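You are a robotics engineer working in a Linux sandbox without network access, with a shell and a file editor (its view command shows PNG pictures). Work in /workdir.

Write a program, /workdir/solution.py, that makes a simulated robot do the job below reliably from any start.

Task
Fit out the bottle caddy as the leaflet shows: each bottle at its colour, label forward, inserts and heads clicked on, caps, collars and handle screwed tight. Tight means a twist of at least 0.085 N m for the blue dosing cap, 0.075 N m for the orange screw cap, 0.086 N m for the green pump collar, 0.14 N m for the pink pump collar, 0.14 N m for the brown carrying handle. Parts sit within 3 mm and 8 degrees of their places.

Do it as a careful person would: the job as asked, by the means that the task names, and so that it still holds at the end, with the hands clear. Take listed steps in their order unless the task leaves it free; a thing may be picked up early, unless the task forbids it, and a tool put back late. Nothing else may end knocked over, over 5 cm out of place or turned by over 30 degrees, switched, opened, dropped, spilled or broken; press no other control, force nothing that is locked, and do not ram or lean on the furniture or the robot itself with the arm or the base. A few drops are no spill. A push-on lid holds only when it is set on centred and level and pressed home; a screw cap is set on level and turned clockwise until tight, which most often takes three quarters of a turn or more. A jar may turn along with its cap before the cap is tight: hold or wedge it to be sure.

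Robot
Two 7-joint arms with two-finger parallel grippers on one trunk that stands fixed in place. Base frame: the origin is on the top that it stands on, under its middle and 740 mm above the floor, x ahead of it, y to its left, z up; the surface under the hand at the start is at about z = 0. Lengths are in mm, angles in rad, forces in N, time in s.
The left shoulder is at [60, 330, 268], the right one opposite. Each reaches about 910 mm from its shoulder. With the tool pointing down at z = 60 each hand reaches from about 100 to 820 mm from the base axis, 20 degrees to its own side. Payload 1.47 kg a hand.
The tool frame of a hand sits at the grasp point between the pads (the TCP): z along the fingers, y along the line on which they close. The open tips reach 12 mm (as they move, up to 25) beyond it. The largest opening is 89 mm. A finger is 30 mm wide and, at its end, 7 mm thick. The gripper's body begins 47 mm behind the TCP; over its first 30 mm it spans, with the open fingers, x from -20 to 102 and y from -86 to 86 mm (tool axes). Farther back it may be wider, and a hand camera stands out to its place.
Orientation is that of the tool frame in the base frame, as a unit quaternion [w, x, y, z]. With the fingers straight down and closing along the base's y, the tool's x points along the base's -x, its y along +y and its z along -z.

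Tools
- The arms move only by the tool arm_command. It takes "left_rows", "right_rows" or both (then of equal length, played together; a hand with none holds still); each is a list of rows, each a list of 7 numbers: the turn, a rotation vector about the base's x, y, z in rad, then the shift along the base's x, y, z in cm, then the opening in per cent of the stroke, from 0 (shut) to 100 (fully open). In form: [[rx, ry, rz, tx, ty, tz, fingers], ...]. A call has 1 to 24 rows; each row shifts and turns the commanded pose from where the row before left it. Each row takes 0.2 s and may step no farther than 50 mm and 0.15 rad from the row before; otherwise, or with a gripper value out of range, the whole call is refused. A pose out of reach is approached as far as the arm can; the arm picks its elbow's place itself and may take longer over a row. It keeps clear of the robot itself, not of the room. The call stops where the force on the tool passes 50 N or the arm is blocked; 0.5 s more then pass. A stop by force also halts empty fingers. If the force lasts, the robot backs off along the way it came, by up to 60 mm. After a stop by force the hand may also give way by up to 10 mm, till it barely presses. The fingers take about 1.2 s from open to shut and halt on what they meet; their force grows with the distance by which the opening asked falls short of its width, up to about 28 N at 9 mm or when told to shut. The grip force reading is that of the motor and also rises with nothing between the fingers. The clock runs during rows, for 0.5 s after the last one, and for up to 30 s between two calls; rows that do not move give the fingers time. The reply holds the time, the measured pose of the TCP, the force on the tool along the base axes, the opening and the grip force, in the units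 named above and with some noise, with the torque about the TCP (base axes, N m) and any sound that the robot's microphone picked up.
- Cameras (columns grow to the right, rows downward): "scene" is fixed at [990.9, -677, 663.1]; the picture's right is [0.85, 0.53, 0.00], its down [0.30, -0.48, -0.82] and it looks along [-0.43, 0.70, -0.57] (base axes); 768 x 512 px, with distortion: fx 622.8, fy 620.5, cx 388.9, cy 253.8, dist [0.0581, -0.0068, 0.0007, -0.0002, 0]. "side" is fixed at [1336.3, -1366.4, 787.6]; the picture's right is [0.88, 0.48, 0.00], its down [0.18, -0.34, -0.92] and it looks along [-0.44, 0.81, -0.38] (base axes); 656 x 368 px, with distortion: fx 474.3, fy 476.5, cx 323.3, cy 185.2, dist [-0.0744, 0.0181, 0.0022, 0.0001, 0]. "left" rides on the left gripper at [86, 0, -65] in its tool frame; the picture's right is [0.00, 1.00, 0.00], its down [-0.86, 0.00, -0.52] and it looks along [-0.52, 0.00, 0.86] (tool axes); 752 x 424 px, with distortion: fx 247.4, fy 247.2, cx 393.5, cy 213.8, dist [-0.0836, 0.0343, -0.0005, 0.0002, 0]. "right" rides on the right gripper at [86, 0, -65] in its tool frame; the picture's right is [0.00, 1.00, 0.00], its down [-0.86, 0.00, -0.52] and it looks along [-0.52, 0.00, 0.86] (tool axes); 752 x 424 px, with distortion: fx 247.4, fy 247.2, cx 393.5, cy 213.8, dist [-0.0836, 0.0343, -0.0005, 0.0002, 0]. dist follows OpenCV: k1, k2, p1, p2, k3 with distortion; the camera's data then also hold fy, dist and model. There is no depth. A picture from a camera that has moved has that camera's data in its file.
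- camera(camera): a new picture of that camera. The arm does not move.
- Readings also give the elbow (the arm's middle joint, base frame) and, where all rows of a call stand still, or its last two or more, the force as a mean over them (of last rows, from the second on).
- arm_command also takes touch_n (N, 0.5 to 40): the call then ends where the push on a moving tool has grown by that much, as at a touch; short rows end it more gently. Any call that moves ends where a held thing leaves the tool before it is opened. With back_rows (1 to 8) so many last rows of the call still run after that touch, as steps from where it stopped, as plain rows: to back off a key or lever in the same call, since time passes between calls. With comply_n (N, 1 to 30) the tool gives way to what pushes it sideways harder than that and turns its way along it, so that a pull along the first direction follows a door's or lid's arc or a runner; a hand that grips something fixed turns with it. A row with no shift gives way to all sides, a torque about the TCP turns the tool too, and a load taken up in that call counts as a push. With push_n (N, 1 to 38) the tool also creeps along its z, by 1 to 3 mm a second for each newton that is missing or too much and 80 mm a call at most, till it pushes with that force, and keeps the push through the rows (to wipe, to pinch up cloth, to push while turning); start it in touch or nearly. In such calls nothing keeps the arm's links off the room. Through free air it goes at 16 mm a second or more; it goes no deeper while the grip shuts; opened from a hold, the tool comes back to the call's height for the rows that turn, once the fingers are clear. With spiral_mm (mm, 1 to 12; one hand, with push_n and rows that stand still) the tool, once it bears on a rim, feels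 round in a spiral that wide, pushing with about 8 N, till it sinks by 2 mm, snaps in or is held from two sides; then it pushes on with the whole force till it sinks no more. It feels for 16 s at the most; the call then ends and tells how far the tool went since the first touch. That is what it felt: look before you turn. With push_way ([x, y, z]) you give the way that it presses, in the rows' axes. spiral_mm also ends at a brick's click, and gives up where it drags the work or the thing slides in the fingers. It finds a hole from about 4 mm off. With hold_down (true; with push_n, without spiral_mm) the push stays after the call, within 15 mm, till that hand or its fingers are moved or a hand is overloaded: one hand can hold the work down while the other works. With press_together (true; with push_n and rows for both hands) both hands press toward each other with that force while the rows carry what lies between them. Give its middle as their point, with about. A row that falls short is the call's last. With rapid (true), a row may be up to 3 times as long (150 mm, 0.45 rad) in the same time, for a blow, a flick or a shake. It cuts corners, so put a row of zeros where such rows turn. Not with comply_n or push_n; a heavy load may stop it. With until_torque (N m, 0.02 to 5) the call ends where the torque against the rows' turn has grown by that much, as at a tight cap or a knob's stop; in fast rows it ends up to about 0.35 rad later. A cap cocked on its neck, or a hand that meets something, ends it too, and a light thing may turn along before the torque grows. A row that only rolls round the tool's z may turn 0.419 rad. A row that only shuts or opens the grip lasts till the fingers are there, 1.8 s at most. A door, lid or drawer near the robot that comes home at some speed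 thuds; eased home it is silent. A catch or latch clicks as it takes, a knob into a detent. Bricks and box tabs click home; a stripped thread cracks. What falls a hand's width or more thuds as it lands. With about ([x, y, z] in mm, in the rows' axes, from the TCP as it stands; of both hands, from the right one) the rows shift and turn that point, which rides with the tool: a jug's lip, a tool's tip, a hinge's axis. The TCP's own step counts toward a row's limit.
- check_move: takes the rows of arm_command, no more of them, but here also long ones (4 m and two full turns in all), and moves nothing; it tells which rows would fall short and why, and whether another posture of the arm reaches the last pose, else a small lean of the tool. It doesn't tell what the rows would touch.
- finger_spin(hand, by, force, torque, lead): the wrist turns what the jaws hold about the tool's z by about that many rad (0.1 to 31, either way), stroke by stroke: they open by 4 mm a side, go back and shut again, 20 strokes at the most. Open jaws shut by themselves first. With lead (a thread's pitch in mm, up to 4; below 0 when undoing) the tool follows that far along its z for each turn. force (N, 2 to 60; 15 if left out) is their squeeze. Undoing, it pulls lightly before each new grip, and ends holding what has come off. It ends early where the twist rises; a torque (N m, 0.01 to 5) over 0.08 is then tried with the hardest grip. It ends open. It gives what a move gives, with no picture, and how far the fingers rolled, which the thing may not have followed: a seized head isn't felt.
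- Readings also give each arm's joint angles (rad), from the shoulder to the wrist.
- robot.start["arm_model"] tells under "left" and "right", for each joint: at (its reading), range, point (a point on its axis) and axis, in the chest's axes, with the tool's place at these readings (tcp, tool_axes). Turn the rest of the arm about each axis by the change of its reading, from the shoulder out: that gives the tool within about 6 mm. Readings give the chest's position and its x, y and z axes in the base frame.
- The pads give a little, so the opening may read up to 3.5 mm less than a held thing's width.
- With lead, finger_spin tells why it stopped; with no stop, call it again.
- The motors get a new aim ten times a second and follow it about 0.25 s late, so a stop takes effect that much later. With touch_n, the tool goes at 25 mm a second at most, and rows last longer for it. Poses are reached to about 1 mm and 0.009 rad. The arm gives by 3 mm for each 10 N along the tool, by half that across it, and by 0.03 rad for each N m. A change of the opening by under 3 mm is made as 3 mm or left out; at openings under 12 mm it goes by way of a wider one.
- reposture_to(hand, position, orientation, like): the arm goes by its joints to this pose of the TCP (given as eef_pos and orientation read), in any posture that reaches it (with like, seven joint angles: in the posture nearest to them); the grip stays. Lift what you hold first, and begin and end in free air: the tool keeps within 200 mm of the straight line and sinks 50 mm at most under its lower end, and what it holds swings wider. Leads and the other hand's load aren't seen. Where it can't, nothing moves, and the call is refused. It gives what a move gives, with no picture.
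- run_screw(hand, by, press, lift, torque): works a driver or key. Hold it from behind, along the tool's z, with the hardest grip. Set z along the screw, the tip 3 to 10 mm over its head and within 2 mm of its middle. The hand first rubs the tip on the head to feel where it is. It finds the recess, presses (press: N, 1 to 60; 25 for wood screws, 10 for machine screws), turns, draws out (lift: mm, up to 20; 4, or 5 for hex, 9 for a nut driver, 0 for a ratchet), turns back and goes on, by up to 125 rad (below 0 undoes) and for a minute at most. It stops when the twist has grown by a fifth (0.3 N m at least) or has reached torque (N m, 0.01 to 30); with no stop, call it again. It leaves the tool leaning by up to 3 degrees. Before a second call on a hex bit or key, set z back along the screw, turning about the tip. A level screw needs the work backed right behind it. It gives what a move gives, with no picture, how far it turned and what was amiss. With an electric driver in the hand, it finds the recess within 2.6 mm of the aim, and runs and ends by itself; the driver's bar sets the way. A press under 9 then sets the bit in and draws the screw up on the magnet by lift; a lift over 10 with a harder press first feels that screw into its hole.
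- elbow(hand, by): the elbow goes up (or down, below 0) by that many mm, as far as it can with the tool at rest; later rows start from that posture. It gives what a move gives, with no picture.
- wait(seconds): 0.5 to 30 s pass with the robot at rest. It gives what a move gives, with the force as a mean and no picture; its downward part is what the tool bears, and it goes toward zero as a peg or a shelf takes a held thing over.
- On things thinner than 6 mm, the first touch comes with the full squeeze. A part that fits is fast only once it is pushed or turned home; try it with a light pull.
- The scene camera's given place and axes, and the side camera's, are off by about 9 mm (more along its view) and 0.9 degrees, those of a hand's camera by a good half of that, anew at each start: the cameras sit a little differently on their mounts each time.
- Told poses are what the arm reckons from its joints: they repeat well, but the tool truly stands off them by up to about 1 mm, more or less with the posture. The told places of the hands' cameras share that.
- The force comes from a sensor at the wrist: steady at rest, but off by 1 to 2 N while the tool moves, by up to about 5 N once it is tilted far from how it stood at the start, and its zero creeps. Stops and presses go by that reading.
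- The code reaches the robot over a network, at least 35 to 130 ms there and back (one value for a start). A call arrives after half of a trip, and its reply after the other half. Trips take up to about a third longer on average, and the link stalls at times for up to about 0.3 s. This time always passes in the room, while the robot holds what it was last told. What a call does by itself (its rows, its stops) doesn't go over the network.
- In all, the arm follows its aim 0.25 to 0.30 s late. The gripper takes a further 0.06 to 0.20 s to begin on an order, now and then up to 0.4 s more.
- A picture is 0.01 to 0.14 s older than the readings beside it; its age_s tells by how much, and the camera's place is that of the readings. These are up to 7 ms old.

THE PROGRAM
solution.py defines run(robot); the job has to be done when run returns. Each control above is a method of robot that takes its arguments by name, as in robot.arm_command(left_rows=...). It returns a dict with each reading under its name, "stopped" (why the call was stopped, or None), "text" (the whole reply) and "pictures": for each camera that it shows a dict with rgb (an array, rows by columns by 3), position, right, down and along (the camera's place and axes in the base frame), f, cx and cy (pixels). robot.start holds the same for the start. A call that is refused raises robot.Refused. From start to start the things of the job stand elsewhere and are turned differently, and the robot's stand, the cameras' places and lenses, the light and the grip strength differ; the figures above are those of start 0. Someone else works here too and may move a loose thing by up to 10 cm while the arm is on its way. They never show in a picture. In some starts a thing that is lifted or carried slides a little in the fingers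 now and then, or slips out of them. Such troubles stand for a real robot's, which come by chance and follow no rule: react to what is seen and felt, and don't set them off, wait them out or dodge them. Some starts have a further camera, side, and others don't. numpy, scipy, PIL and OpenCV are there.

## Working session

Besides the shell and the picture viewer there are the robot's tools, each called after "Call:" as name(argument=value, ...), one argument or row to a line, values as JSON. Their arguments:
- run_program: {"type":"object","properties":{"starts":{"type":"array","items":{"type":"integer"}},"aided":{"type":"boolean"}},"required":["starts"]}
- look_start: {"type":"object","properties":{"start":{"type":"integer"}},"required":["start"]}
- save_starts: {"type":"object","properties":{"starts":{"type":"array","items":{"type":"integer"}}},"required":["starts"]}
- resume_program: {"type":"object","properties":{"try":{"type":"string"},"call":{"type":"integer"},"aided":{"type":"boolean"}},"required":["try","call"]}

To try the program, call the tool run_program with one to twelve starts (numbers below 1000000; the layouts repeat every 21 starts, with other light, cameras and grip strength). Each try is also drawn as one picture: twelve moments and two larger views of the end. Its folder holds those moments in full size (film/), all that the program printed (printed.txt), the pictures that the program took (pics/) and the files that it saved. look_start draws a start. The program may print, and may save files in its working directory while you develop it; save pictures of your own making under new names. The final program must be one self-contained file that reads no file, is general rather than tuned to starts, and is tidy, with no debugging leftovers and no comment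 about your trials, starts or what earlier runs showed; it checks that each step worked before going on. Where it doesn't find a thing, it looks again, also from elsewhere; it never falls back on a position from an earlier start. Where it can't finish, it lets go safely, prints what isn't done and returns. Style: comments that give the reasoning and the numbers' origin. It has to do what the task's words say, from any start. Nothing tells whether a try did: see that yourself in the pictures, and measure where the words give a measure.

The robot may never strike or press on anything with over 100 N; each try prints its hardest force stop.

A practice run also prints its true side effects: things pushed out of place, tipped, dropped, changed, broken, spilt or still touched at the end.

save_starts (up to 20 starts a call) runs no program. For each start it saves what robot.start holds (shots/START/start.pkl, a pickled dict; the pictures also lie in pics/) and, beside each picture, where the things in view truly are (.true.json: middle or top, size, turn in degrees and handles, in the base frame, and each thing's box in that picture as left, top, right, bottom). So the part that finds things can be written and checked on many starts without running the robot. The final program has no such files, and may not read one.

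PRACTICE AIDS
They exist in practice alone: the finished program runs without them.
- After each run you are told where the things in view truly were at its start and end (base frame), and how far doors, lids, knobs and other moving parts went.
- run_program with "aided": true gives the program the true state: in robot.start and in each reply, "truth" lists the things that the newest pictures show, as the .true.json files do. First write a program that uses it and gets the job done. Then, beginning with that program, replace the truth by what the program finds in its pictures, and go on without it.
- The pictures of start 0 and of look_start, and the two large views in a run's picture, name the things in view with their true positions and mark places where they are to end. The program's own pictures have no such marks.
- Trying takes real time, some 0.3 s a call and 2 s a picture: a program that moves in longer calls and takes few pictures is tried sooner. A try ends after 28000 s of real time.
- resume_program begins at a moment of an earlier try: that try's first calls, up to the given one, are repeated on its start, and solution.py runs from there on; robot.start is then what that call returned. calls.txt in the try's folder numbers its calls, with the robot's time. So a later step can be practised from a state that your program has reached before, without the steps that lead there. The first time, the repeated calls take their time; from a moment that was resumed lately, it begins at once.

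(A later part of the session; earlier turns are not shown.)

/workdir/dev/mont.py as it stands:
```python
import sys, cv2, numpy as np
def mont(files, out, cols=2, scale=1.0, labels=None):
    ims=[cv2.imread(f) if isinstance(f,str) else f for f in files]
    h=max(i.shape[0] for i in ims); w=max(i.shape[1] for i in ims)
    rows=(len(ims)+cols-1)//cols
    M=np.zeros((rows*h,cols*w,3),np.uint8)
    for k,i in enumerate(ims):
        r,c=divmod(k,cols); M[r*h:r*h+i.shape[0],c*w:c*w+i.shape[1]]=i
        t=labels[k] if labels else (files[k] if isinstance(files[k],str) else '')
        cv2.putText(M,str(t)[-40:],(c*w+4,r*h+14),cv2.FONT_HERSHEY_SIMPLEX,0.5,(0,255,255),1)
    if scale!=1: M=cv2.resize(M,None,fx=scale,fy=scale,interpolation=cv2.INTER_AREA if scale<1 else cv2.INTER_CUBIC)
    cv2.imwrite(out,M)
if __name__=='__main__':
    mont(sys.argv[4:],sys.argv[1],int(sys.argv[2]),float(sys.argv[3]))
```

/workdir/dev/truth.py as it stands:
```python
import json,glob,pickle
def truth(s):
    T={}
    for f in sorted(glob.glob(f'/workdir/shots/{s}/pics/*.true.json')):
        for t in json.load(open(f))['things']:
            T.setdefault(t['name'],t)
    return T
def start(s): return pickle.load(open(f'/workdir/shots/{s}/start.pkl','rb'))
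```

```bash
cd /workdir; python3 -c "
import sys; sys.path.insert(0,'dev')
from truth import *
import numpy as np
for s in range(0,40):
    S=start(s); p=S['pictures']; T=truth(s)
    c=T['wooden bottle caddy']
    print(s, S['left_eef_pos'],S['right_eef_pos'], p['scene']['position'], p['scene']['rgb'].shape[:2], round(p['scene']['f']), 'side' in p, p['left']['rgb'].shape[:2], p['left']['f'],p['right']['f'], c['centre'], c['yaw'])
"
```

```text
0 [416.1, 293.8, 280.8] [383.4, -79.0, 333.6] [ 990.9 -677.   663.1] (512, 768) 623 True (424, 752) 247.4 247.4 [394.0, 64.0, 33.0] -107.0
1 [378.1, 101.5, 356.2] [415.3, -204.0, 279.7] [941.6 496.9 724.3] (512, 768) 548 True (424, 752) 247.4 247.4 [373.0, -74.0, 33.0] 97.0
2 [372.5, 122.5, 329.2] [437.8, -150.3, 285.4] [796.3 387.5 924.2] (512, 768) 434 True (424, 752) 247.4 247.4 [402.0, -83.0, 33.0] -100.0
3 [330.9, 209.5, 366.2] [379.5, -97.7, 320.2] [896.  546.7 777.9] (512, 768) 545 True (424, 752) 247.4 247.4 [420.0, 21.0, 33.0] 90.0
4 [407.1, 302.2, 287.8] [455.6, -82.2, 274.8] [950.  491.4 871.7] (512, 768) 532 True (424, 752) 247.4 247.4 [394.0, 45.0, 33.0] 73.0
5 [426.5, 179.1, 269.4] [430.7, -169.1, 271.5] [967.  273.5 915.1] (512, 768) 505 True (424, 752) 247.4 247.4 [425.0, -70.0, 33.0] 90.0
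6 [379.4, 99.3, 292.2] [362.9, -147.4, 319.1] [978.6 417.6 719.2] (512, 768) 548 True (424, 752) 247.4 247.4 [425.0, -70.0, 33.0] 90.0
7 [356.3, 162.3, 344.3] [412.9, -208.4, 319.5] [886.7 388.6 882. ] (512, 768) 442 True (424, 752) 247.4 247.4 [425.0, -70.0, 33.0] 90.0
8 [395.0, 241.1, 277.0] [368.9, -132.4, 347.5] [870.5 401.  908.2] (512, 768) 491 True (424, 752) 247.4 247.4 [382.0, 44.0, 33.0] -98.0
9 [429.1, 173.8, 265.3] [359.8, -152.6, 362.1] [ 969.8 -544.5  858.3] (512, 768) 591 True (424, 752) 247.4 247.4 [431.0, -47.0, 33.0] 122.0
10 [357.4, 160.5, 348.2] [411.6, -211.0, 326.3] [ 928.4 -948.9  959.4] (512, 768) 684 True (424, 752) 247.4 247.4 [423.0, -71.0, 33.0] 91.0
11 [424.5, 185.0, 291.2] [361.7, -150.9, 311.5] [ 887.9 -484.5  881.2] (512, 768) 530 True (424, 752) 247.4 247.4 [425.0, -70.0, 33.0] 90.0
12 [373.7, 117.2, 362.6] [371.5, -124.9, 320.1] [1100.4  497.5  689.4] (512, 768) 627 True (424, 752) 247.4 247.4 [421.0, -63.0, 33.0] 92.0
13 [386.7, 254.4, 299.1] [383.5, -79.7, 308.9] [1001.9 -511.5  825.9] (512, 768) 522 True (424, 752) 247.4 247.4 [425.0, 30.0, 33.0] 90.0
14 [372.2, 122.2, 361.9] [549.9, -329.6, 216.2] [1018.7 -573.5  734.6] (512, 768) 595 True (424, 752) 247.4 247.4 [425.0, -70.0, 33.0] 90.0
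15 [417.3, 199.9, 282.8] [435.1, -158.6, 280.4] [903.2 339.4 935.3] (512, 768) 478 True (424, 752) 247.4 247.4 [438.0, 13.0, 33.0] 79.0
16 [424.5, 184.2, 265.8] [373.7, -116.3, 356.4] [991.8 322.7 877.4] (512, 768) 484 True (424, 752) 247.4 247.4 [423.0, -62.0, 33.0] 92.0
17 [344.1, 188.0, 353.3] [381.6, -87.1, 305.9] [788.7 475.2 952.8] (512, 768) 448 True (424, 752) 247.4 247.4 [425.0, 30.0, 33.0] 90.0
18 [430.7, 339.7, 287.1] [382.8, -81.4, 320.6] [ 896.7 -447.5  852.3] (512, 768) 546 True (424, 752) 247.4 247.4 [389.0, 7.0, 33.0] 81.0
19 [373.2, 118.2, 359.0] [362.0, -148.8, 335.6] [ 922.1 -558.7  891. ] (512, 768) 556 True (424, 752) 247.4 247.4 [425.0, -70.0, 33.0] 90.0
20 [346.7, 181.3, 342.9] [376.4, -107.6, 296.0] [883.4 517.6 876.1] (512, 768) 470 True (424, 752) 247.4 247.4 [425.0, 30.0, 33.0] 90.0
21 [387.3, 253.6, 332.1] [383.4, -81.3, 306.7] [1079.   437.1  818. ] (512, 768) 543 True (424, 752) 247.4 247.4 [394.0, 64.0, 33.0] -107.0
22 [359.5, 155.2, 322.1] [332.9, -206.3, 362.9] [ 931.7 -709.1  673.4] (512, 768) 531 True (424, 752) 247.4 247.4 [373.0, -74.0, 33.0] 97.0
23 [370.4, 127.2, 314.9] [407.2, -219.7, 259.9] [1022.2 -680.3  657.7] (512, 768) 646 True (424, 752) 247.4 247.4 [402.0, -83.0, 33.0] -100.0
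24 [408.9, 218.7, 256.6] [385.6, -68.4, 291.3] [908.9 530.1 784.4] (512, 768) 551 True (424, 752) 247.4 247.4 [420.0, 21.0, 33.0] 90.0
25 [400.8, 231.7, 334.4] [458.1, -65.6, 271.1] [902.9 552.6 850.5] (512, 768) 509 True (424, 752) 247.4 247.4 [394.0, 45.0, 33.0] 73.0
26 [375.5, 112.3, 356.4] [353.9, -167.7, 339.8] [1044.1  402.3  787.5] (512, 768) 585 True (424, 752) 247.4 247.4 [425.0, -70.0, 33.0] 90.0
27 [371.8, 123.8, 298.7] [411.2, -213.8, 327.3] [1082.   405.5  624.1] (512, 768) 600 True (424, 752) 247.4 247.4 [425.0, -70.0, 33.0] 90.0
28 [414.9, 204.5, 269.5] [408.5, -216.1, 274.9] [851.5 395.5 893.6] (512, 768) 436 True (424, 752) 247.4 247.4 [425.0, -70.0, 33.0] 90.0
29 [307.4, 645.6, 296.6] [377.0, -104.5, 294.3] [1291.2 -627.6 1043.8] (512, 768) 684 True (424, 752) 247.4 247.4 [382.0, 44.0, 33.0] -98.0
30 [373.5, 117.0, 344.0] [416.6, -201.4, 317.7] [1148.  -555.1  704.7] (512, 768) 612 True (424, 752) 247.4 247.4 [431.0, -47.0, 33.0] 122.0
31 [367.5, 135.9, 349.8] [434.9, -158.0, 284.1] [ 905.6 -725.9  644.1] (512, 768) 628 True (424, 752) 247.4 247.4 [423.0, -71.0, 33.0] 91.0
32 [434.4, 160.2, 264.2] [360.2, -153.9, 313.0] [ 868.8 -742.7  616.1] (512, 768) 552 True (424, 752) 247.4 247.4 [425.0, -70.0, 33.0] 90.0
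33 [373.8, 116.2, 344.1] [414.8, -204.1, 257.2] [1020.9  434.6  815.9] (512, 768) 520 True (424, 752) 247.4 247.4 [421.0, -63.0, 33.0] 92.0
34 [476.5, 355.3, 265.7] [376.5, -107.1, 293.5] [947.3 534.5 808.8] (512, 768) 482 True (424, 752) 247.4 247.4 [425.0, 30.0, 33.0] 90.0
35 [432.6, 163.8, 305.1] [549.7, -330.4, 304.3] [1165.5 -587.4 1123.1] (512, 768) 684 True (424, 752) 247.4 247.4 [425.0, -70.0, 33.0] 90.0
36 [348.3, 180.1, 357.4] [500.7, -79.2, 267.9] [973.8 441.  828.8] (512, 768) 525 True (424, 752) 247.4 247.4 [438.0, 13.0, 33.0] 79.0
37 [420.5, 193.6, 267.4] [408.2, -217.7, 268.6] [ 979.2 -568.2  811.8] (512, 768) 657 True (424, 752) 247.4 247.4 [423.0, -62.0, 33.0] 92.0
38 [380.6, 262.8, 294.6] [443.4, -132.9, 283.0] [1041.1  488.5  808.6] (512, 768) 535 True (424, 752) 247.4 247.4 [425.0, 30.0, 33.0] 90.0
39 [437.3, 346.3, 307.8] [386.8, -60.8, 292.0] [959.3 561.5 824.8] (512, 768) 540 True (424, 752) 247.4 247.4 [389.0, 7.0, 33.0] 81.0
```

```bash
cd /workdir; cat > dev/crop_layouts.py <<'EOF'
import sys; sys.path.insert(0,'/workdir/dev')
from truth import *
from mont import mont
import numpy as np, cv2
def proj(p,P):
    d=np.atleast_2d(P)-p['position']
    x=d@p['right']/(d@p['along']); y=d@p['down']/(d@p['along'])
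    k1,k2,p1,p2,k3=p['dist']; r2=x*x+y*y; g=1+k1*r2+k2*r2*r2+k3*r2**3
    xd=x*g+2*p1*x*y+p2*(r2+2*x*x); yd=y*g+p1*(r2+2*y*y)+2*p2*x*y
    return np.stack([p['f']*xd+p['cx'],p['fy']*yd+p['cy']],1)
def ortho(p,z=15,res=1.4):
    ys=np.arange(-520,520,res); xs=np.arange(180,740,res)
    X,Y=np.meshgrid(xs,ys,indexing='ij')
    uv=proj(p,np.stack([X.ravel(),Y.ravel(),np.full(X.size,z)],1)).astype(np.float32)
    return cv2.remap(p['rgb'][...,::-1],uv[:,0].reshape(X.shape),uv[:,1].reshape(X.shape),cv2.INTER_CUBIC)
if __name__=='__main__':
    ss=[int(a) for a in sys.argv[2:]]
    mont([ortho(start(s)['pictures']['scene']) for s in ss],sys.argv[1],2,1,ss)
EOF
python3 dev/crop_layouts.py view/a.png 7 8 9 10 11 12 13 14;python3 dev/crop_layouts.py view/b.png 15 16 17 18 19 20 29 35
```

```text
(no output)
```

View /workdir/view/a.png

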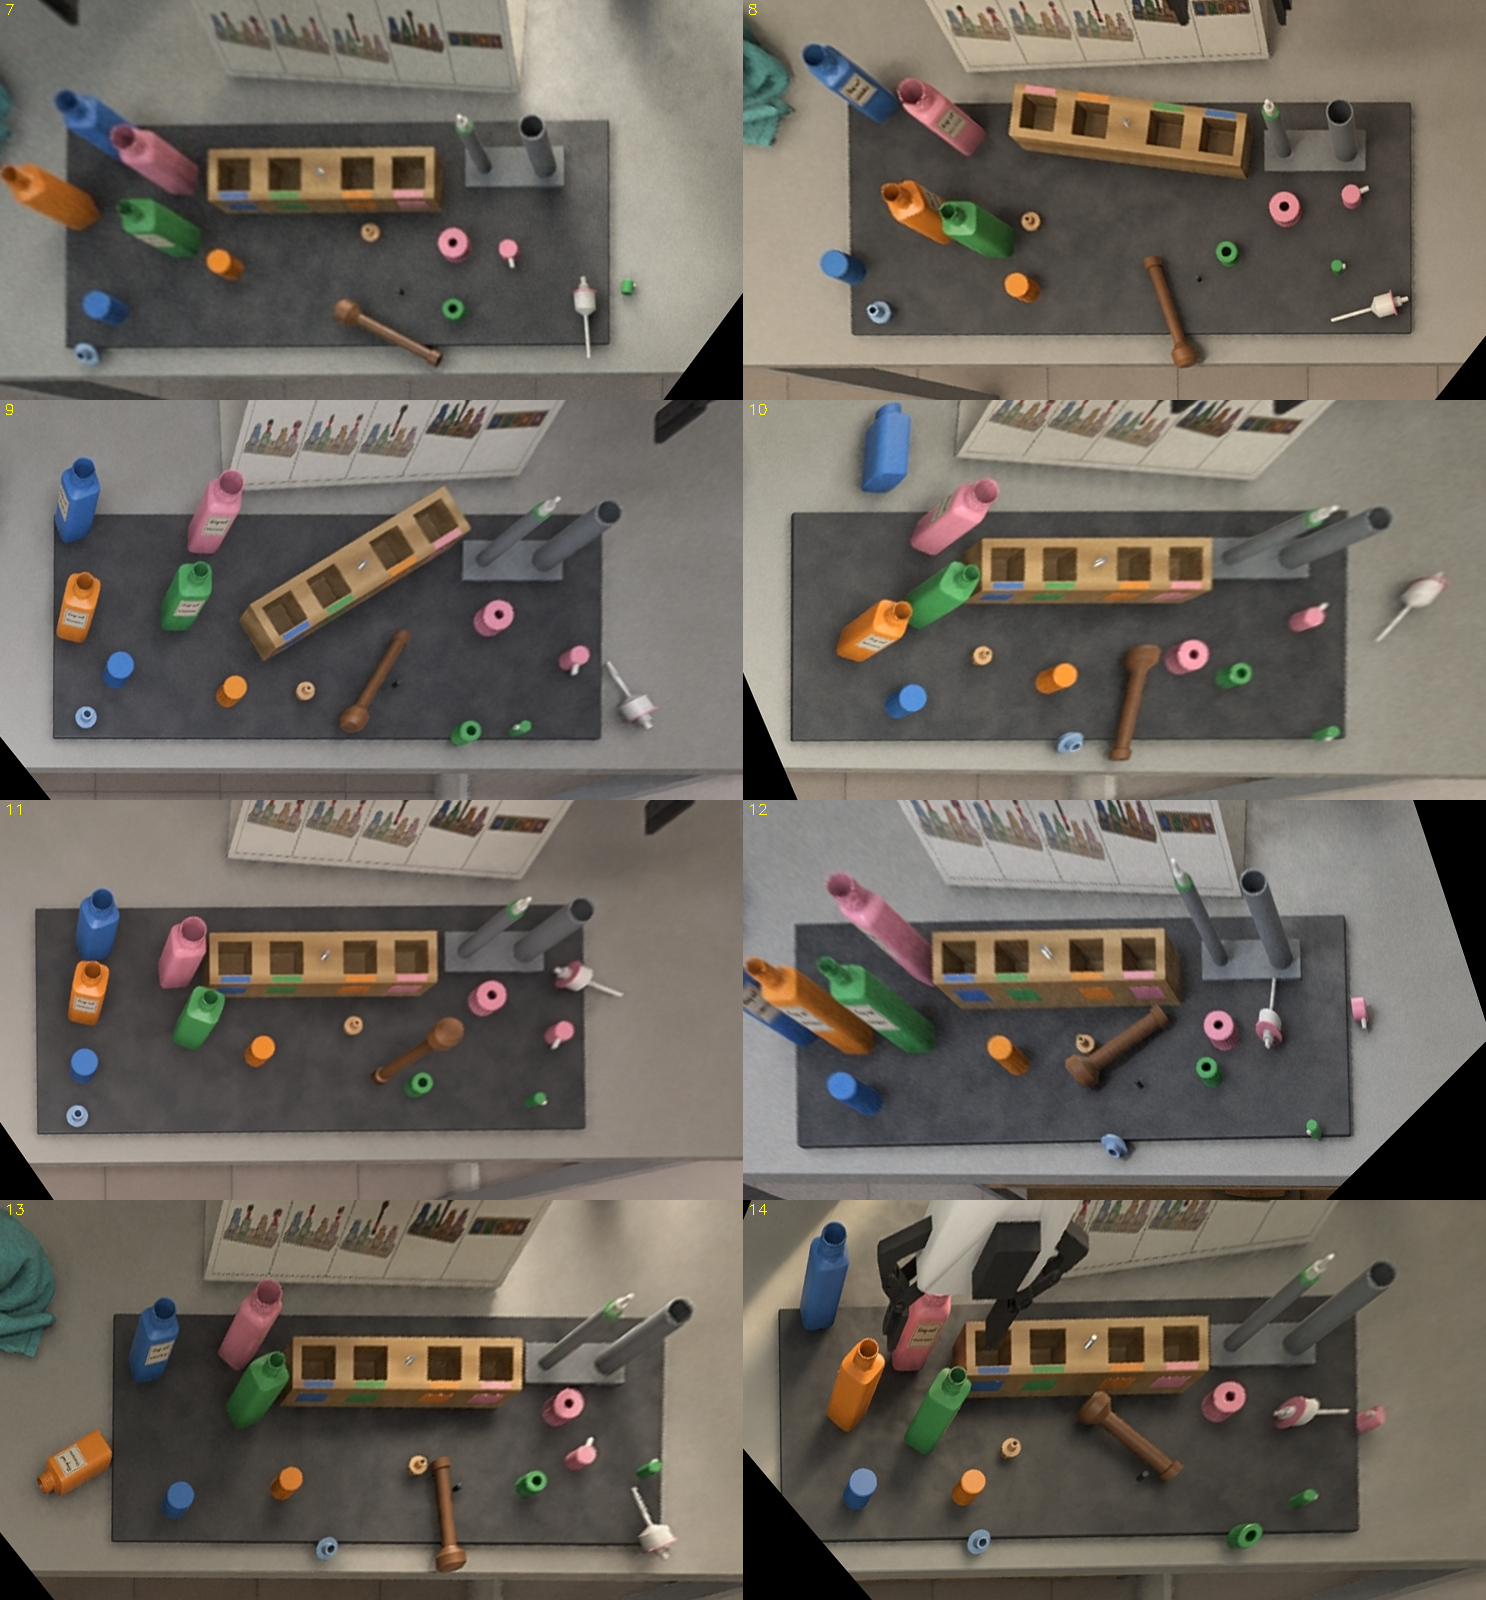

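View /workdir/view/b.png

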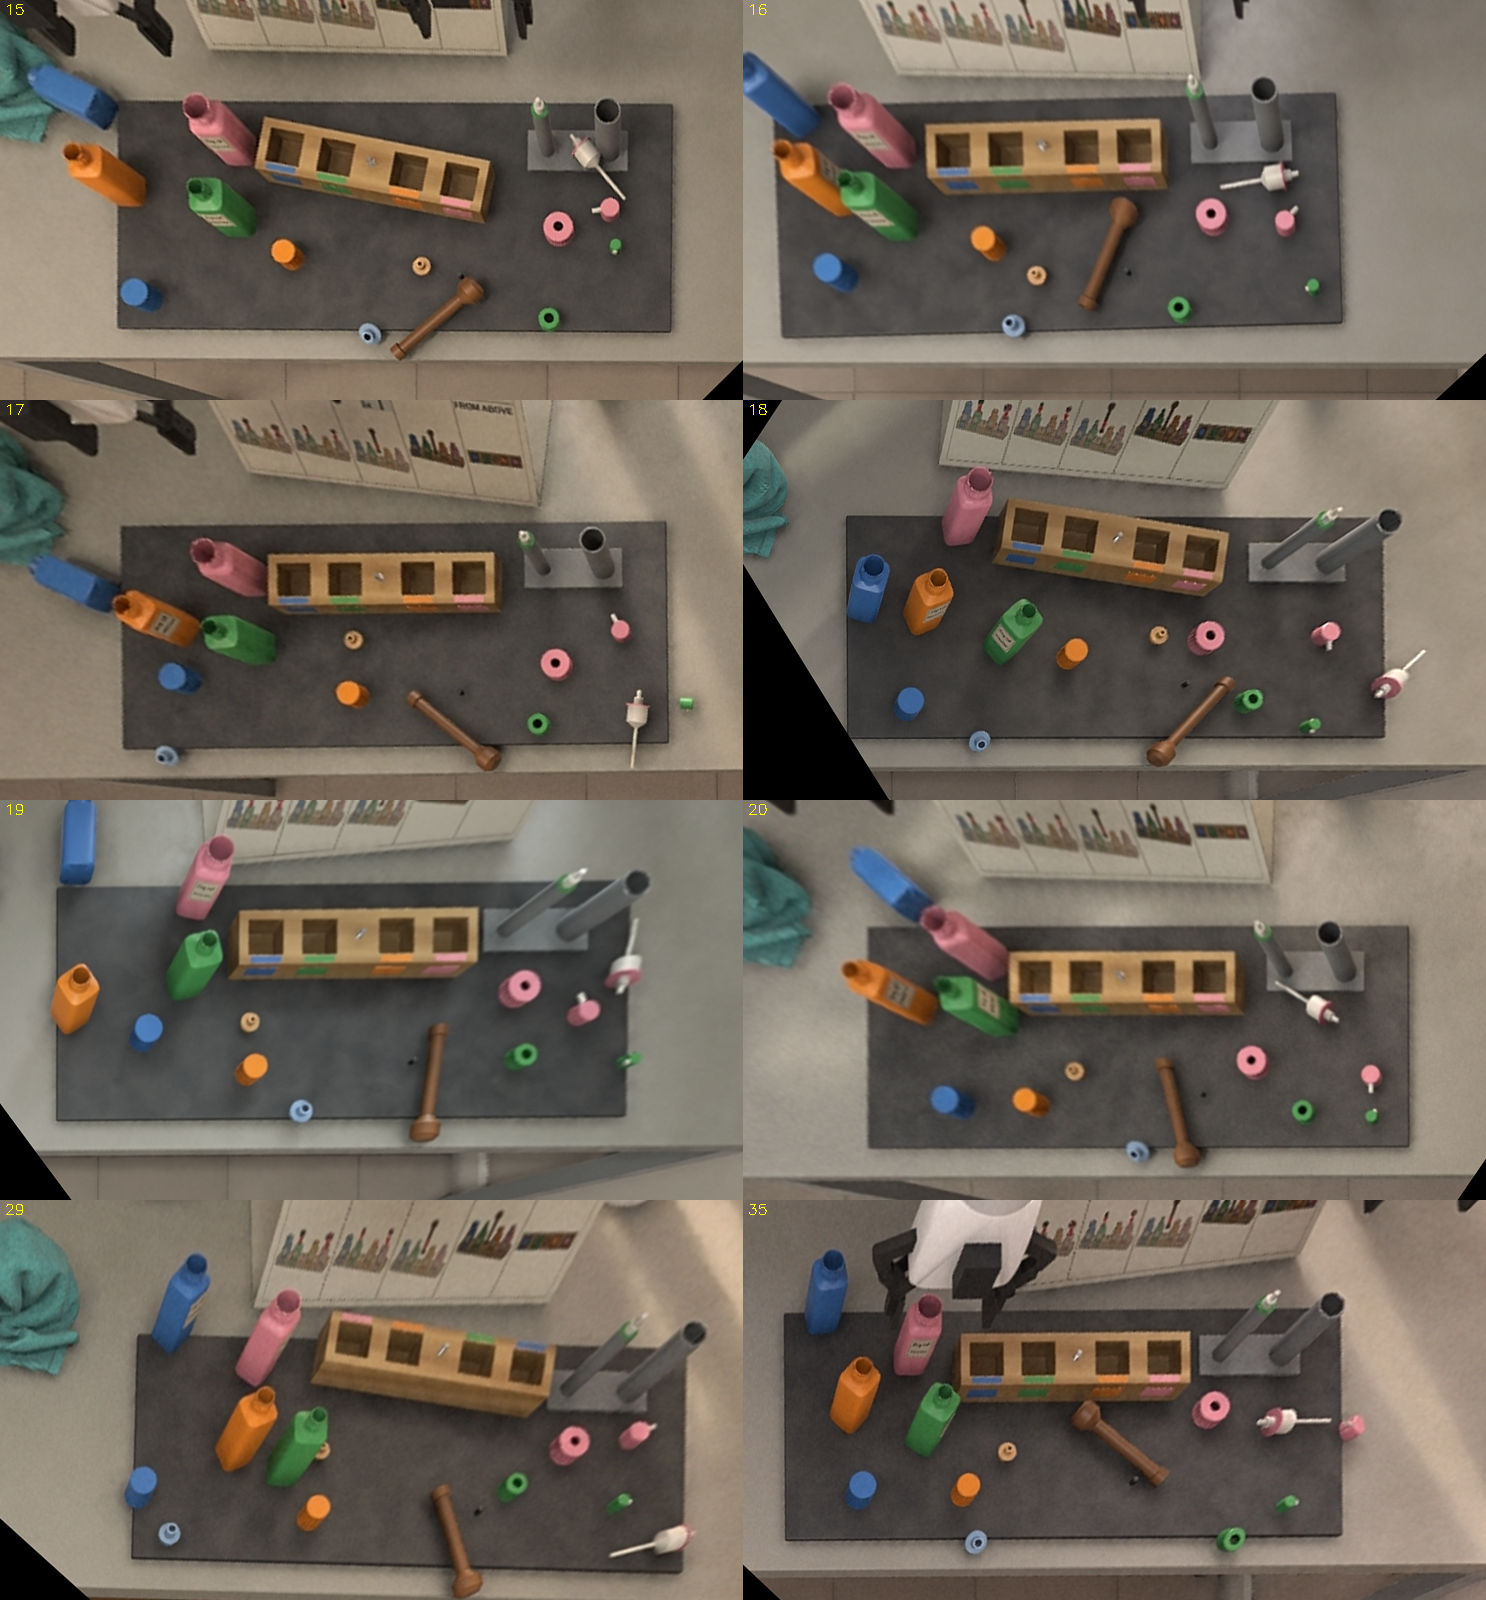

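```bash
cd /workdir; cat > solution.py <<'EOF'
import numpy as np, time, os, sys, pickle
from scipy.spatial.transform import Rotation as Rot
DOWN=np.diag([-1.,1,-1])
def rz(a): return Rot.from_rotvec([0,0,a]).as_matrix()
def ry(a): return Rot.from_rotvec([0,a,0]).as_matrix()
def rx(a): return Rot.from_rotvec([a,0,0]).as_matrix()
class B:
    def __init__(s,r): s.r=r; s.st=r.start
    def pose(s,h):
        q=s.st[h+'_orientation']; return np.array(s.st[h+'_eef_pos']),Rot.from_quat([*q[1:],q[0]]).as_matrix()
    def move(s,h,p,R,op=100,**kw):
        p0,R0=s.pose(h); d=np.array(p)-p0; w=Rot.from_matrix(R@R0.T).as_rotvec()
        n=int(max(1,np.ceil(np.linalg.norm(d)/40),np.ceil(np.linalg.norm(w)/0.14)))
        rows=[[*(w/n),*(d/n/10),op]]*n
        for i in range(0,n,24):
            t=time.time()
            s.st=s.r.arm_command(**{h+'_rows':[[float(v) for v in r] for r in rows[i:i+24]]},**kw)
        p1,R1=s.pose(h)
        print(h,'n',n,'err',np.round(p1-p,1),np.round(Rot.from_matrix(R1@R.T).as_rotvec(),3),s.st['stopped'],'t',s.st['time'],'real %.2f'%(time.time()-t),list(s.st['pictures']),s.st[h+'_joint angles'])
    def cam(s,c):
        t=time.time(); r=s.r.camera(camera=c); print('cam %.2f'%(time.time()-t),list(r['pictures'])); return r
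def run(robot):
    print(os.getcwd(), sys.version, os.listdir('.'), os.path.exists('/workdir/dev'), dir(robot))
    b=B(robot)
    b.move('right',[430,-60,260],DOWN@rz(0))
    print(b.st['text']); print(list(b.st))
    r=b.cam('right'); print(r['text']); print(list(r))
    print(robot.check_move(right_rows=[[0,0,3.0,0,0,0,100]]))
    print(robot.check_move(right_rows=[[0,0,-3.0,0,0,0,100]])['text'])
    b.move('right',[420,-60,260],rz(-1.5)@DOWN)
    b.move('right',[400,-60,220],rz(-3.1)@DOWN)
    b.cam('right')
    b.move('right',[350,-60,220],ry(0.3)@rz(-3.1)@DOWN)
    b.cam('right')
    b.move('right',[330,-30,200],ry(0.3)@rz(-3.1)@DOWN)
    b.cam('right')
    b.move('right',[330,50,200],ry(0.3)@rz(-3.1)@DOWN)
    b.cam('right')
    b.move('right',[420,-60,260],rz(-1.5)@DOWN)
    b.move('right',[560,-130,160],DOWN); b.cam('right')
    b.move('right',[560,0,50],DOWN); b.cam('right')
    b.move('left',[560,260,160],DOWN); b.cam('left')
    b.move('left',[580,330,60],DOWN); b.cam('left')
EOF
```

```text
(no output)
```

Call:
run_program(
  starts=[0],
  aided=true,
)

```text
start 0: the program ran to its end; ended at 22 s after 22 calls; force stops 0; side effects: none; picture: runs/003_start0/film.png
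truly, at the start (base frame, mm): wooden bottle caddy middle [394.0, 64.0, 33.0], turned -107.0 degrees; blue bottle middle [405.0, -387.0, 22.0], turned -154.0 degrees; green bottle middle [501.0, -172.0, 58.0], turned -108.0 degrees; orange bottle middle [432.0, -241.0, 58.0], turned -4.0 degrees; pink bottle middle [364.0, -144.0, 58.0], turned -5.0 degrees; thin spray pump middle [399.0, 274.0, 71.0], turned 90.0 degrees; thick foam pump middle [558.0, 369.0, 20.0], turned 0.0 degrees; pale blue pour spout middle [657.0, -285.0, 15.0], turned 119.0 degrees; blue dosing cap middle [562.0, -275.0, 24.0], turned 7.0 degrees; pale orange dropper plug middle [529.0, 18.0, 17.0], turned -119.0 degrees; orange screw cap middle [538.0, -69.0, 22.0], turned -130.0 degrees; green pump collar middle [611.0, 193.0, 17.0], turned 92.0 degrees; green spray head middle [634.0, 336.0, 17.0], turned -105.0 degrees; pink pump collar middle [504.0, 273.0, 17.0], turned 90.0 degrees; pink foam head middle [476.0, 373.0, 17.0], turned -59.0 degrees; brown carrying handle middle [643.0, 102.0, 17.0], turned 53.0 degrees
truly, at the end (base frame, mm): wooden bottle caddy middle [394.0, 64.0, 33.0], turned -107.0 degrees; blue bottle middle [405.0, -387.0, 22.0], turned -154.0 degrees; green bottle middle [501.0, -172.0, 58.0], turned -108.0 degrees; orange bottle middle [432.0, -241.0, 58.0], turned -4.0 degrees; pink bottle middle [364.0, -144.0, 58.0], turned -5.0 degrees; thick foam pump middle [558.0, 369.0, 20.0], turned 0.0 degrees; pale blue pour spout middle [657.0, -285.0, 15.0], turned 119.0 degrees; blue dosing cap middle [562.0, -275.0, 24.0], turned 7.0 degrees; pale orange dropper plug middle [529.0, 18.0, 17.0], turned -119.0 degrees; orange screw cap middle [538.0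, -69.0, 22.0], turned -130.0 degrees; green pump collar middle [611.0, 193.0, 17.0], turned 92.0 degrees; green spray head middle [634.0, 336.0, 17.0], turned -105.0 degrees; pink pump collar middle [504.0, 273.0, 17.0], turned 90.0 degrees; pink foam head middle [476.0, 373.0, 17.0], turned -59.0 degrees; brown carrying handle middle [643.0, 102.0, 17.0], turned 53.0 degrees; black parts board middle [488.0, 58.0, 10.0], turned 90.0 degrees
p_z': [8.0, 39.0]}, {'name': 'pale orange dropper plug', 'centre': [529.0, 18.0, 17.0], 'size': [25.0, 25.0, 18.0], 'yaw': -119.0, 'tilt': 0, 'foot_top_z': [8.0, 26.0]}, {'name': 'orange screw cap', 'centre': [538.0, -69.0, 22.0], 'size': [32.0, 32.0, 28.0], 'yaw': -130.0, 'tilt': 0, 'foot_top_z': [8.0, 36.0]}, {'name': 'green pump collar', 'centre': [611.0, 193.0, 17.0], 'size': [29.0, 29.0, 18.0], 'yaw': 92.0, 'tilt': 0, 'foot_top_z': [8.0, 26.0]}, {'name': 'green spray head', 'centre': [634.0, 336.0, 17.0], 'size': [16.0, 19.0, 18.0], 'yaw': -105.0, 'tilt': 0, 'foot_top_z': [8.0, 26.0]}, {'name': 'pink pump collar', 'centre': [504.0, 273.0, 17.0], 'size': [41.0, 41.0, 18.0], 'yaw': 90.0, 'tilt': 0, 'foot_top_z': [8.0, 26.0]}, {'name': 'pink foam head', 'centre': [476.0, 373.0, 17.0], 'size': [26.0, 38.0, 18.0], 'yaw': -59.0, 'tilt': 0, 'foot_top_z': [8.0, 26.0]}, {'name': 'brown carrying handle', 'centre': [643.0, 102.0, 17.0], 'size': [34.0, 34.0, 152.0], 'yaw': 53.0, 'tilt': 82, 'foot_top_z': [-13.0, 47.0]}], 'pictures': {}}
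every row is in reach
right n 11 err [-0.1  1.1 -0.3] [-0.001 -0.001  0.001] None t 4.2 real 1.97 [] [0.679, -0.082, -0.033, 2.04, -0.005, 1.185, -0.995]
right n 12 err [-0.1 -0.1  0. ] [-0.002  0.004 -0.004] None t 7.2 real 2.13 [] [0.602, -0.105, 0.068, 2.18, 0.009, 1.07, 0.627]
cam 0.78 ['right']
right n 3 err [-0.6 -0.3  0.3] [ 0.004 -0.003  0.002] None t 8.5 real 0.91 [] [0.599, -0.052, 0.047, 2.101, 0.187, 1.335, 0.534]
cam 0.64 ['right']
right n 2 err [ 0.4 -0.2  0. ] [ 0.002 -0.001  0.003] None t 9.5 real 0.75 [] [0.635, -0.017, 0.093, 2.124, 0.209, 1.265, 0.597]
cam 0.53 ['right']
right n 3 err [-0.5  0.3 -0.3] [-0.004  0.001  0.001] None t 10.8 real 0.91 [] [0.7, 0.169, 0.159, 1.904, 0.206, 1.278, 0.737]
cam 0.54 ['right']
right n 12 err [ 0.1 -0.5  0.4] [ 0.     0.    -0.003] None t 13.8 real 2.12 [] [0.543, -0.086, 0.096, 2.044, 0.009, 1.183, -1.004]
right n 11 err [ 0.1  0.  -0.2] [0. 0. 0.] None t 16.9 real 2.30 [] [0.421, 0.295, -0.044, 1.869, 0.014, 0.979, -2.77]
cam 0.57 ['right']
right n 5 err [-0.8  0.5 -0.6] [-0.004  0.002 -0.002] None t 18.8 real 1.22 [] [0.562, 0.646, 0.028, 1.665, -0.024, 0.833, -2.539]
cam 0.52 ['right']
left n 5 err [ 0.1 -0.6 -0.1] [ 0.     0.    -0.002] None t 20.8 real 1.43 [] [0.447, 0.199, -0.323, 2.011, 0.077, 0.944, -3.058]
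cam 0.80 ['left']
left n 4 err [0.6 0.8 0.3] [-0.002 -0.002 -0.002] None t 22.3 real 1.02 [] [-0.188, 0.41, 0.197, 2.03, -0.119, 0.71, -3.063]
cam 0.56 ['left']
```

```bash
cd /workdir; ls runs/003_start0 runs/003_start0/pics; cut -c1-900 runs/003_start0/printed.txt | head -50; head -30 runs/003_start0/calls.txt | cut -c1-200
```

```text
runs/003_start0:
calls.txt
film
film.png
pics
printed.txt
solution.py

runs/003_start0/pics:
000_left.json
000_left.png
000_right.json
000_right.png
000_scene.json
000_scene.png
000_side.json
000_side.png
002_right.json
002_right.png
008_right.json
008_right.png
010_right.json
010_right.png
012_right.json
012_right.png
014_right.json
014_right.png
018_right.json
018_right.png
020_right.json
020_right.png
023_left.json
023_left.png
025_left.json
025_left.png
/workdir/runs/003_start0 3.13.15 (main, Aug  5 2026, 12:25:43) [GCC 15.3.0] ['.link', 'solution.py', 'printed.txt', 'pics'] True ['Refused', '__class__', '__copy__', '__deepcopy__', '__delattr__', '__dict__', '__dir__', '__doc__', '__eq__', '__firstlineno__', '__format__', '__ge__', '__getattr__', '__getattribute__', '__getstate__', '__gt__', '__hash__', '__init__', '__init_subclass__', '__le__', '__lt__', '__module__', '__ne__', '__new__', '__reduce__', '__reduce_ex__', '__repr__', '__setattr__', '__sizeof__', '__static_attributes__', '__str__', '__subclasshook__', '__weakref__', '_answer', '_n', 'start']
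right n 3 err [ 0.1 -0.6 -0.2] [-0.002  0.002 -0.002] None t 1.2 real 0.89 [] [0.74, -0.056, -0.11, 2.011, -0.007, 1.189, -2.506]
time: 1.2
left_eef_pos: [416.1, 293.9, 280.7]
left_orientation: [0.001, 0.0, 1.0, 0.0]
left_force: [0.0, -0.1, 0.0]
left_torque: [0.0, 0.0, 0.0]
left_opening: 88.7
left_finger_force: 0.1
left_joint angles: [0.97, -0.565, -0.7, 2.274, -0.363, 1.333, -2.702]
left_elbow: [18.1, 451.0, 537.1]
right_eef_pos: [430.1, -60.6, 259.8]
right_orientation: [-0.001, 0.001, 1.0, -0.001]
right_force: [0.2, -0.3, -0.3]
right_torque: [0.06, 0.01, 0.0]
right_opening: 88.7
right_finger_force: 0.0
right_joint angles: [0.74, -0.056, -0.11, 2.011, -0.007, 1.189, -2.506]
right_elbow: [89.9, -310.0, 563.9]
right joints allow a turn about the tool's z of: [5.585, -0.524]
chest position: [0.2, 0.1, 267.9]
chest axes: [[1.0, 0.0, 0.0], [0.0, 1.0, 0.0], [0.0, 0.0, 1.0]]
['stopped', 'text', 'time', 'left_eef_pos', 'left_orientation', 'left_force', 'left_torque', 'left_opening', 'left_finger_force', 'left_joint angles', 'left_elbow', 'right_eef_pos', 'right_orientation', 'right_force', 'right_torque', 'right_opening', 'right_finger_force', 'right_joint angles', 'right_elbow', "right joints allow a turn about the tool's z of", 'chest position', 'chest axes', 'truth', 'pictures']
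cam 0.60 ['right']
taken
['stopped', 'text', 'taken', 'truth', 'pictures']
{'stopped': None, 'text': 'right hand would fall short: row 1 (row 1: joint 7 at its end (1 is at the shoulder); short by 0.0 mm and 1.501 rad; another posture of the arm reaches the last pose)', 'right hand would fall short': 'row 1 (row 1: joint 7 at its end (1 is at the shoulder); short by 0.0 mm and 1.501 rad; another posture of the arm reaches the last pose)', 'truth': [{'name': 'wooden bottle caddy', 'centre': [394.0, 64.0, 33.0], 'size': [310.0, 70.0, 50.0], 'yaw': -107.0, 'tilt': 0, 'foot_top_z': [8.0, 58.0]}, {'name': 'blue bottle', 'centre': [405.0, -387.0, 22.0], 'size': [44.0, 44.0, 100.0], 'yaw': -154.0, 'tilt': 90, 'foot_top_z': [0.0, 44.0]}, {'name': 'green bottle', 'centre': [501.0, -172.0, 58.0], 'size': [44.0, 44.0, 100.0], 'yaw': -108.0, 'tilt': 0, 'foot_top_z': [8.0, 108.0]}, {'name': 'orange bottle', 'centre': [432.0, -241.0, 58.0], 'size': [44.0, 44.0, 100.0], 'yaw'
every row is in reach
right n 11 err [-0.1  1.1 -0.3] [-0.001 -0.001  0.001] None t 4.2 real 1.97 [] [0.679, -0.082, -0.033, 2.04, -0.005, 1.185, -0.995]
right n 12 err [-0.1 -0.1  0. ] [-0.002  0.004 -0.004] None t 7.2 real 2.13 [] [0.602, -0.105, 0.068, 2.18, 0.009, 1.07, 0.627]
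cam 0.78 ['right']
right n 3 err [-0.6 -0.3  0.3] [ 0.004 -0.003  0.002] None t 8.5 real 0.91 [] [0.599, -0.052, 0.047, 2.101, 0.187, 1.335, 0.534]
cam 0.64 ['right']
right n 2 err [ 0.4 -0.2  0. ] [ 0.002 -0.001  0.003] None t 9.5 real 0.75 [] [0.635, -0.017, 0.093, 2.124, 0.209, 1.265, 0.597]
cam 0.53 ['right']
right n 3 err [-0.5  0.3 -0.3] [-0.004  0.001  0.001] None t 10.8 real 0.91 [] [0.7, 0.169, 0.159, 1.904, 0.206, 1.278, 0.737]
cam 0.54 ['right']
right n 12 err [ 0.1 -0.5  0.4] [ 0.     0.    -0.003] None t 13.8 real 2.12 [] [0.543, -0.086, 0.096, 2.044, 0.009, 1.183, -1.004]
right n 11 err [ 0.1  0.  -0.2] [0. 0. 0.] None t 16.9 real 2.30 [] [0.421, 0.295, -0.044, 1.869, 0.014, 0.979, -2.77]
cam 0.57 ['right']
right n 5 err [-0.8  0.5 -0.6] [-0.004  0.002 -0.002] None t 18.8 real 1.22 [] [0.562, 0.646, 0.028, 1.665, -0.024, 0.833, -2.539]
cam 0.52 ['right']
left n 5 err [ 0.1 -0.6 -0.1] [ 0.     0.    -0.002] None t 20.8 real 1.43 [] [0.447, 0.199, -0.323, 2.011, 0.077, 0.944, -3.058]
cam 0.80 ['left']
left n 4 err [0.6 0.8 0.3] [-0.002 -0.002 -0.002] None t 22.3 real 1.02 [] [-0.188, 0.41, 0.197, 2.03, -0.119, 0.71, -3.063]
cam 0.56 ['left']
1 1.2 s arm_command
2 1.3 s camera
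3 1.3 s check_move
4 1.4 s check_move
5 4.2 s arm_command
6 7.2 s arm_command
7 7.2 s camera
8 8.5 s arm_command
9 8.5 s camera
10 9.5 s arm_command
11 9.6 s camera
12 10.8 s arm_command
13 10.8 s camera
14 13.8 s arm_command
15 16.9 s arm_command
16 17.0 s camera
17 18.8 s arm_command
18 18.8 s camera
19 20.8 s arm_command
20 20.8 s camera
21 22.3 s arm_command
22 22.3 s camera
```

```bash
cd /workdir; P=runs/003_start0/pics; python3 dev/mont.py view/a.png 2 1 $P/010_right.png $P/012_right.png $P/014_right.png $P/020_right.png $P/023_left.png $P/025_left.png
python3 -c "
import cv2
im=cv2.imread('$P/012_right.png')
cv2.imwrite('view/b.png',cv2.resize(im[:330,100:700],None,fx=2.6,fy=2.6,interpolation=cv2.INTER_CUBIC))
"
```

```text
(no output)
```

View /workdir/view/a.png

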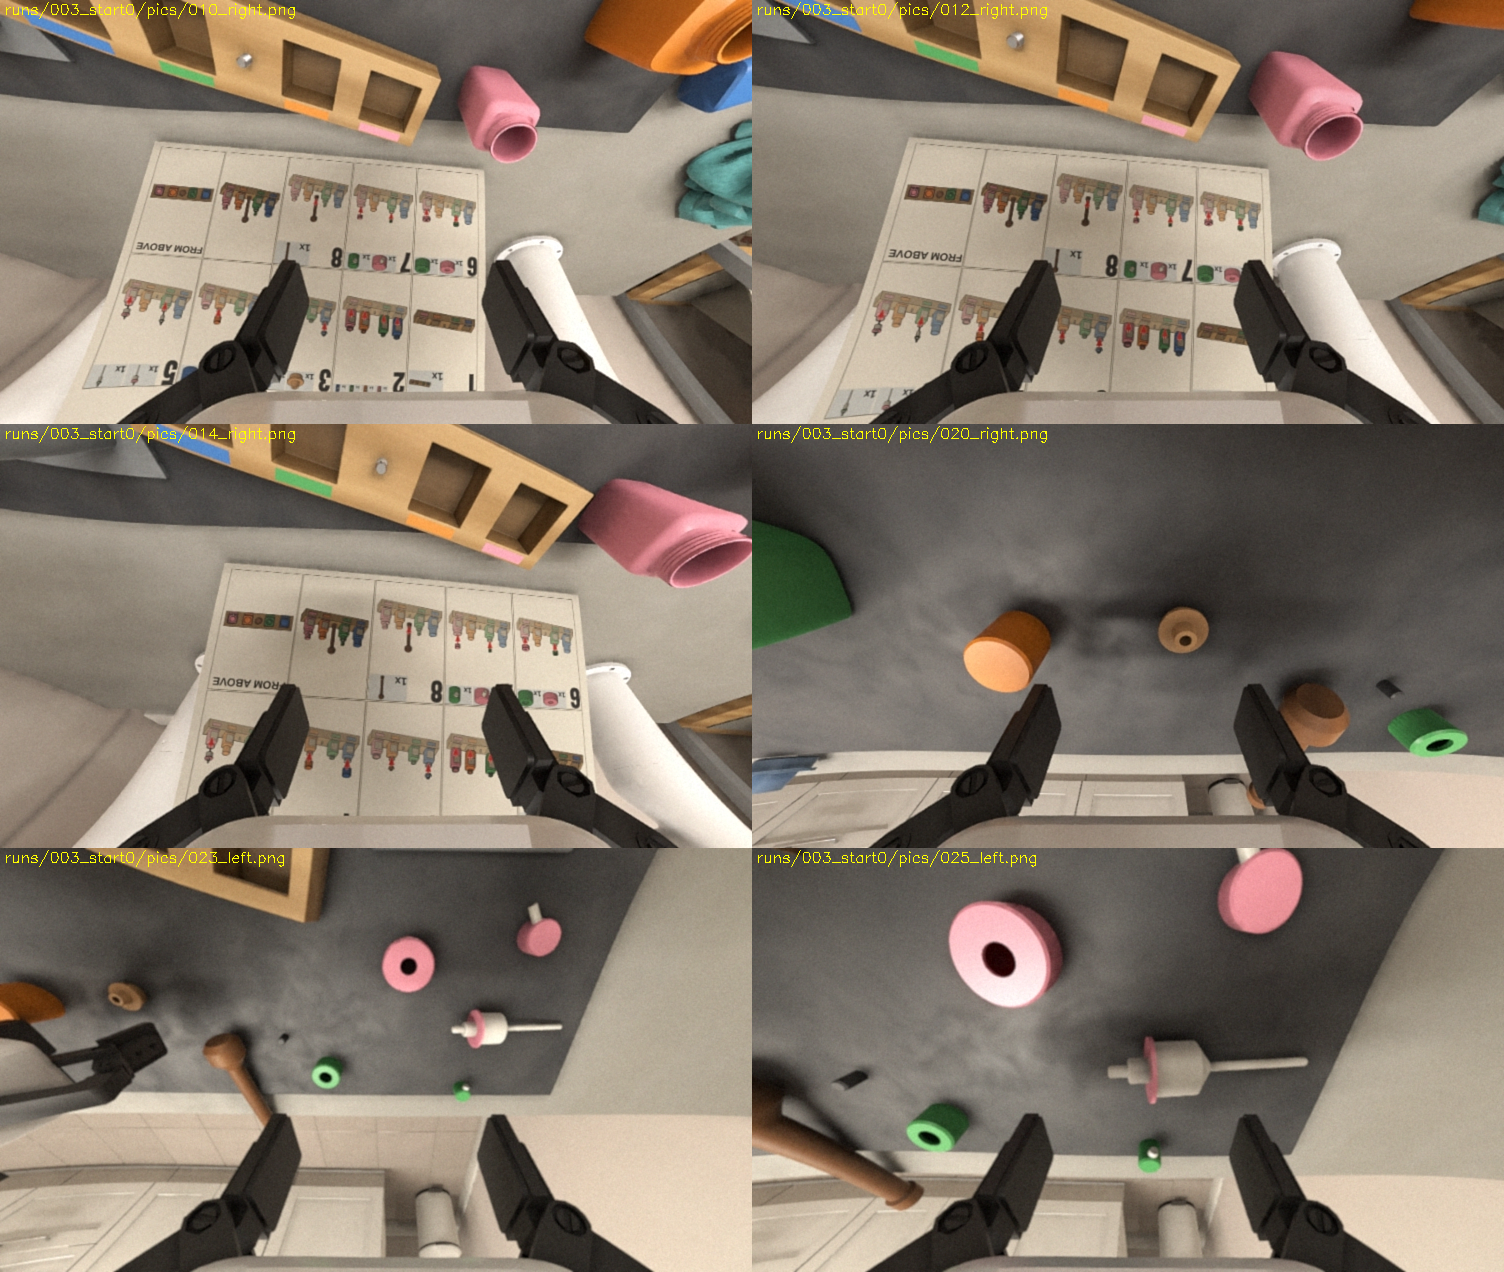

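```bash
cd /workdir; cat > dev/pic.py <<'EOF'
import json, cv2, numpy as np
def load(path):
    path=path.replace('.png','')
    p=json.load(open(path+'.json'))
    for k in ('position','right','down','along','dist'): p[k]=np.array(p[k],float)
    p['rgb']=cv2.imread(path+'.png')[...,::-1].copy()
    return p
def proj(p,P):
    d=np.atleast_2d(P)-p['position']
    x=d@p['right']/(d@p['along']); y=d@p['down']/(d@p['along'])
    k1,k2,p1,p2,k3=p['dist']; r2=x*x+y*y; g=1+k1*r2+k2*r2*r2+k3*r2**3
    xd=x*g+2*p1*x*y+p2*(r2+2*x*x); yd=y*g+p1*(r2+2*y*y)+2*p2*x*y
    return np.stack([p['f']*xd+p['cx'],p['fy']*yd+p['cy']],1)
def rays(p,uv):
    K=np.array([[p['f'],0,p['cx']],[0,p['fy'],p['cy']],[0,0,1]])
    n=cv2.undistortPointsIter(np.array(uv,float).reshape(-1,1,2),K,p['dist'],None,None,(3,50,1e-8)).reshape(-1,2)
    d=n[:,:1]*p['right']+n[:,1:]*p['down']+p['along']
    return d/np.linalg.norm(d,axis=1,keepdims=True)
def tri(obs):
    A=np.zeros((3,3)); b=np.zeros(3)
    for p,uv in obs:
        d=rays(p,[uv])[0]; M=np.eye(3)-np.outer(d,d); A+=M; b+=M@p['position']
    return np.linalg.solve(A,b)
def onz(p,uv,z):
    d=rays(p,uv); return p['position']+d*((z-p['position'][2])/d[:,2])[:,None]
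EOF
python3 -c "
import sys; sys.path.insert(0,'dev')
from pic import *
a=load('runs/003_start0/pics/012_right'); b=load('runs/003_start0/pics/014_right'); c=load('runs/003_start0/pics/010_right'); s=load('shots/0/pics/000_scene')
print(tri([(a,(910-752,138)),(b,(226,563-424)),(c,(155,141))]))
print(tri([(a,(1268-752,170)),(b,(578,596-424)),(c,(484,170))]))
print(tri([(c,(339,259)),(b,(436,690-424)),(a,(1112-752,266))]))
print(tri([(c,(172,378)),(s,(40+767/4,60+140/4))]))
print(tri([(c,(472,269)),(s,(40+330/4,60+683/4))]))
print(onz(s,[(40+455/4,60+970/4),(40+170/4,60+822/4),(40+1110/4,60+555/4)],0))
"

```

```text
[281.68649993 236.25557839   1.41930328]
[ 2.55219829e+02 -1.77775590e+02 -6.06088075e-02]
[197.19546277   1.37230042 103.29985887]
[ 93.54343379 188.52802248 216.0451201 ]
[ 160.51821904 -168.91791956   98.23895666]
[[ 229.83434639 -194.94412865    0.        ]
 [  39.72198684 -188.83600434    0.        ]
 [ 247.8842639   227.4646796     0.        ]]
```

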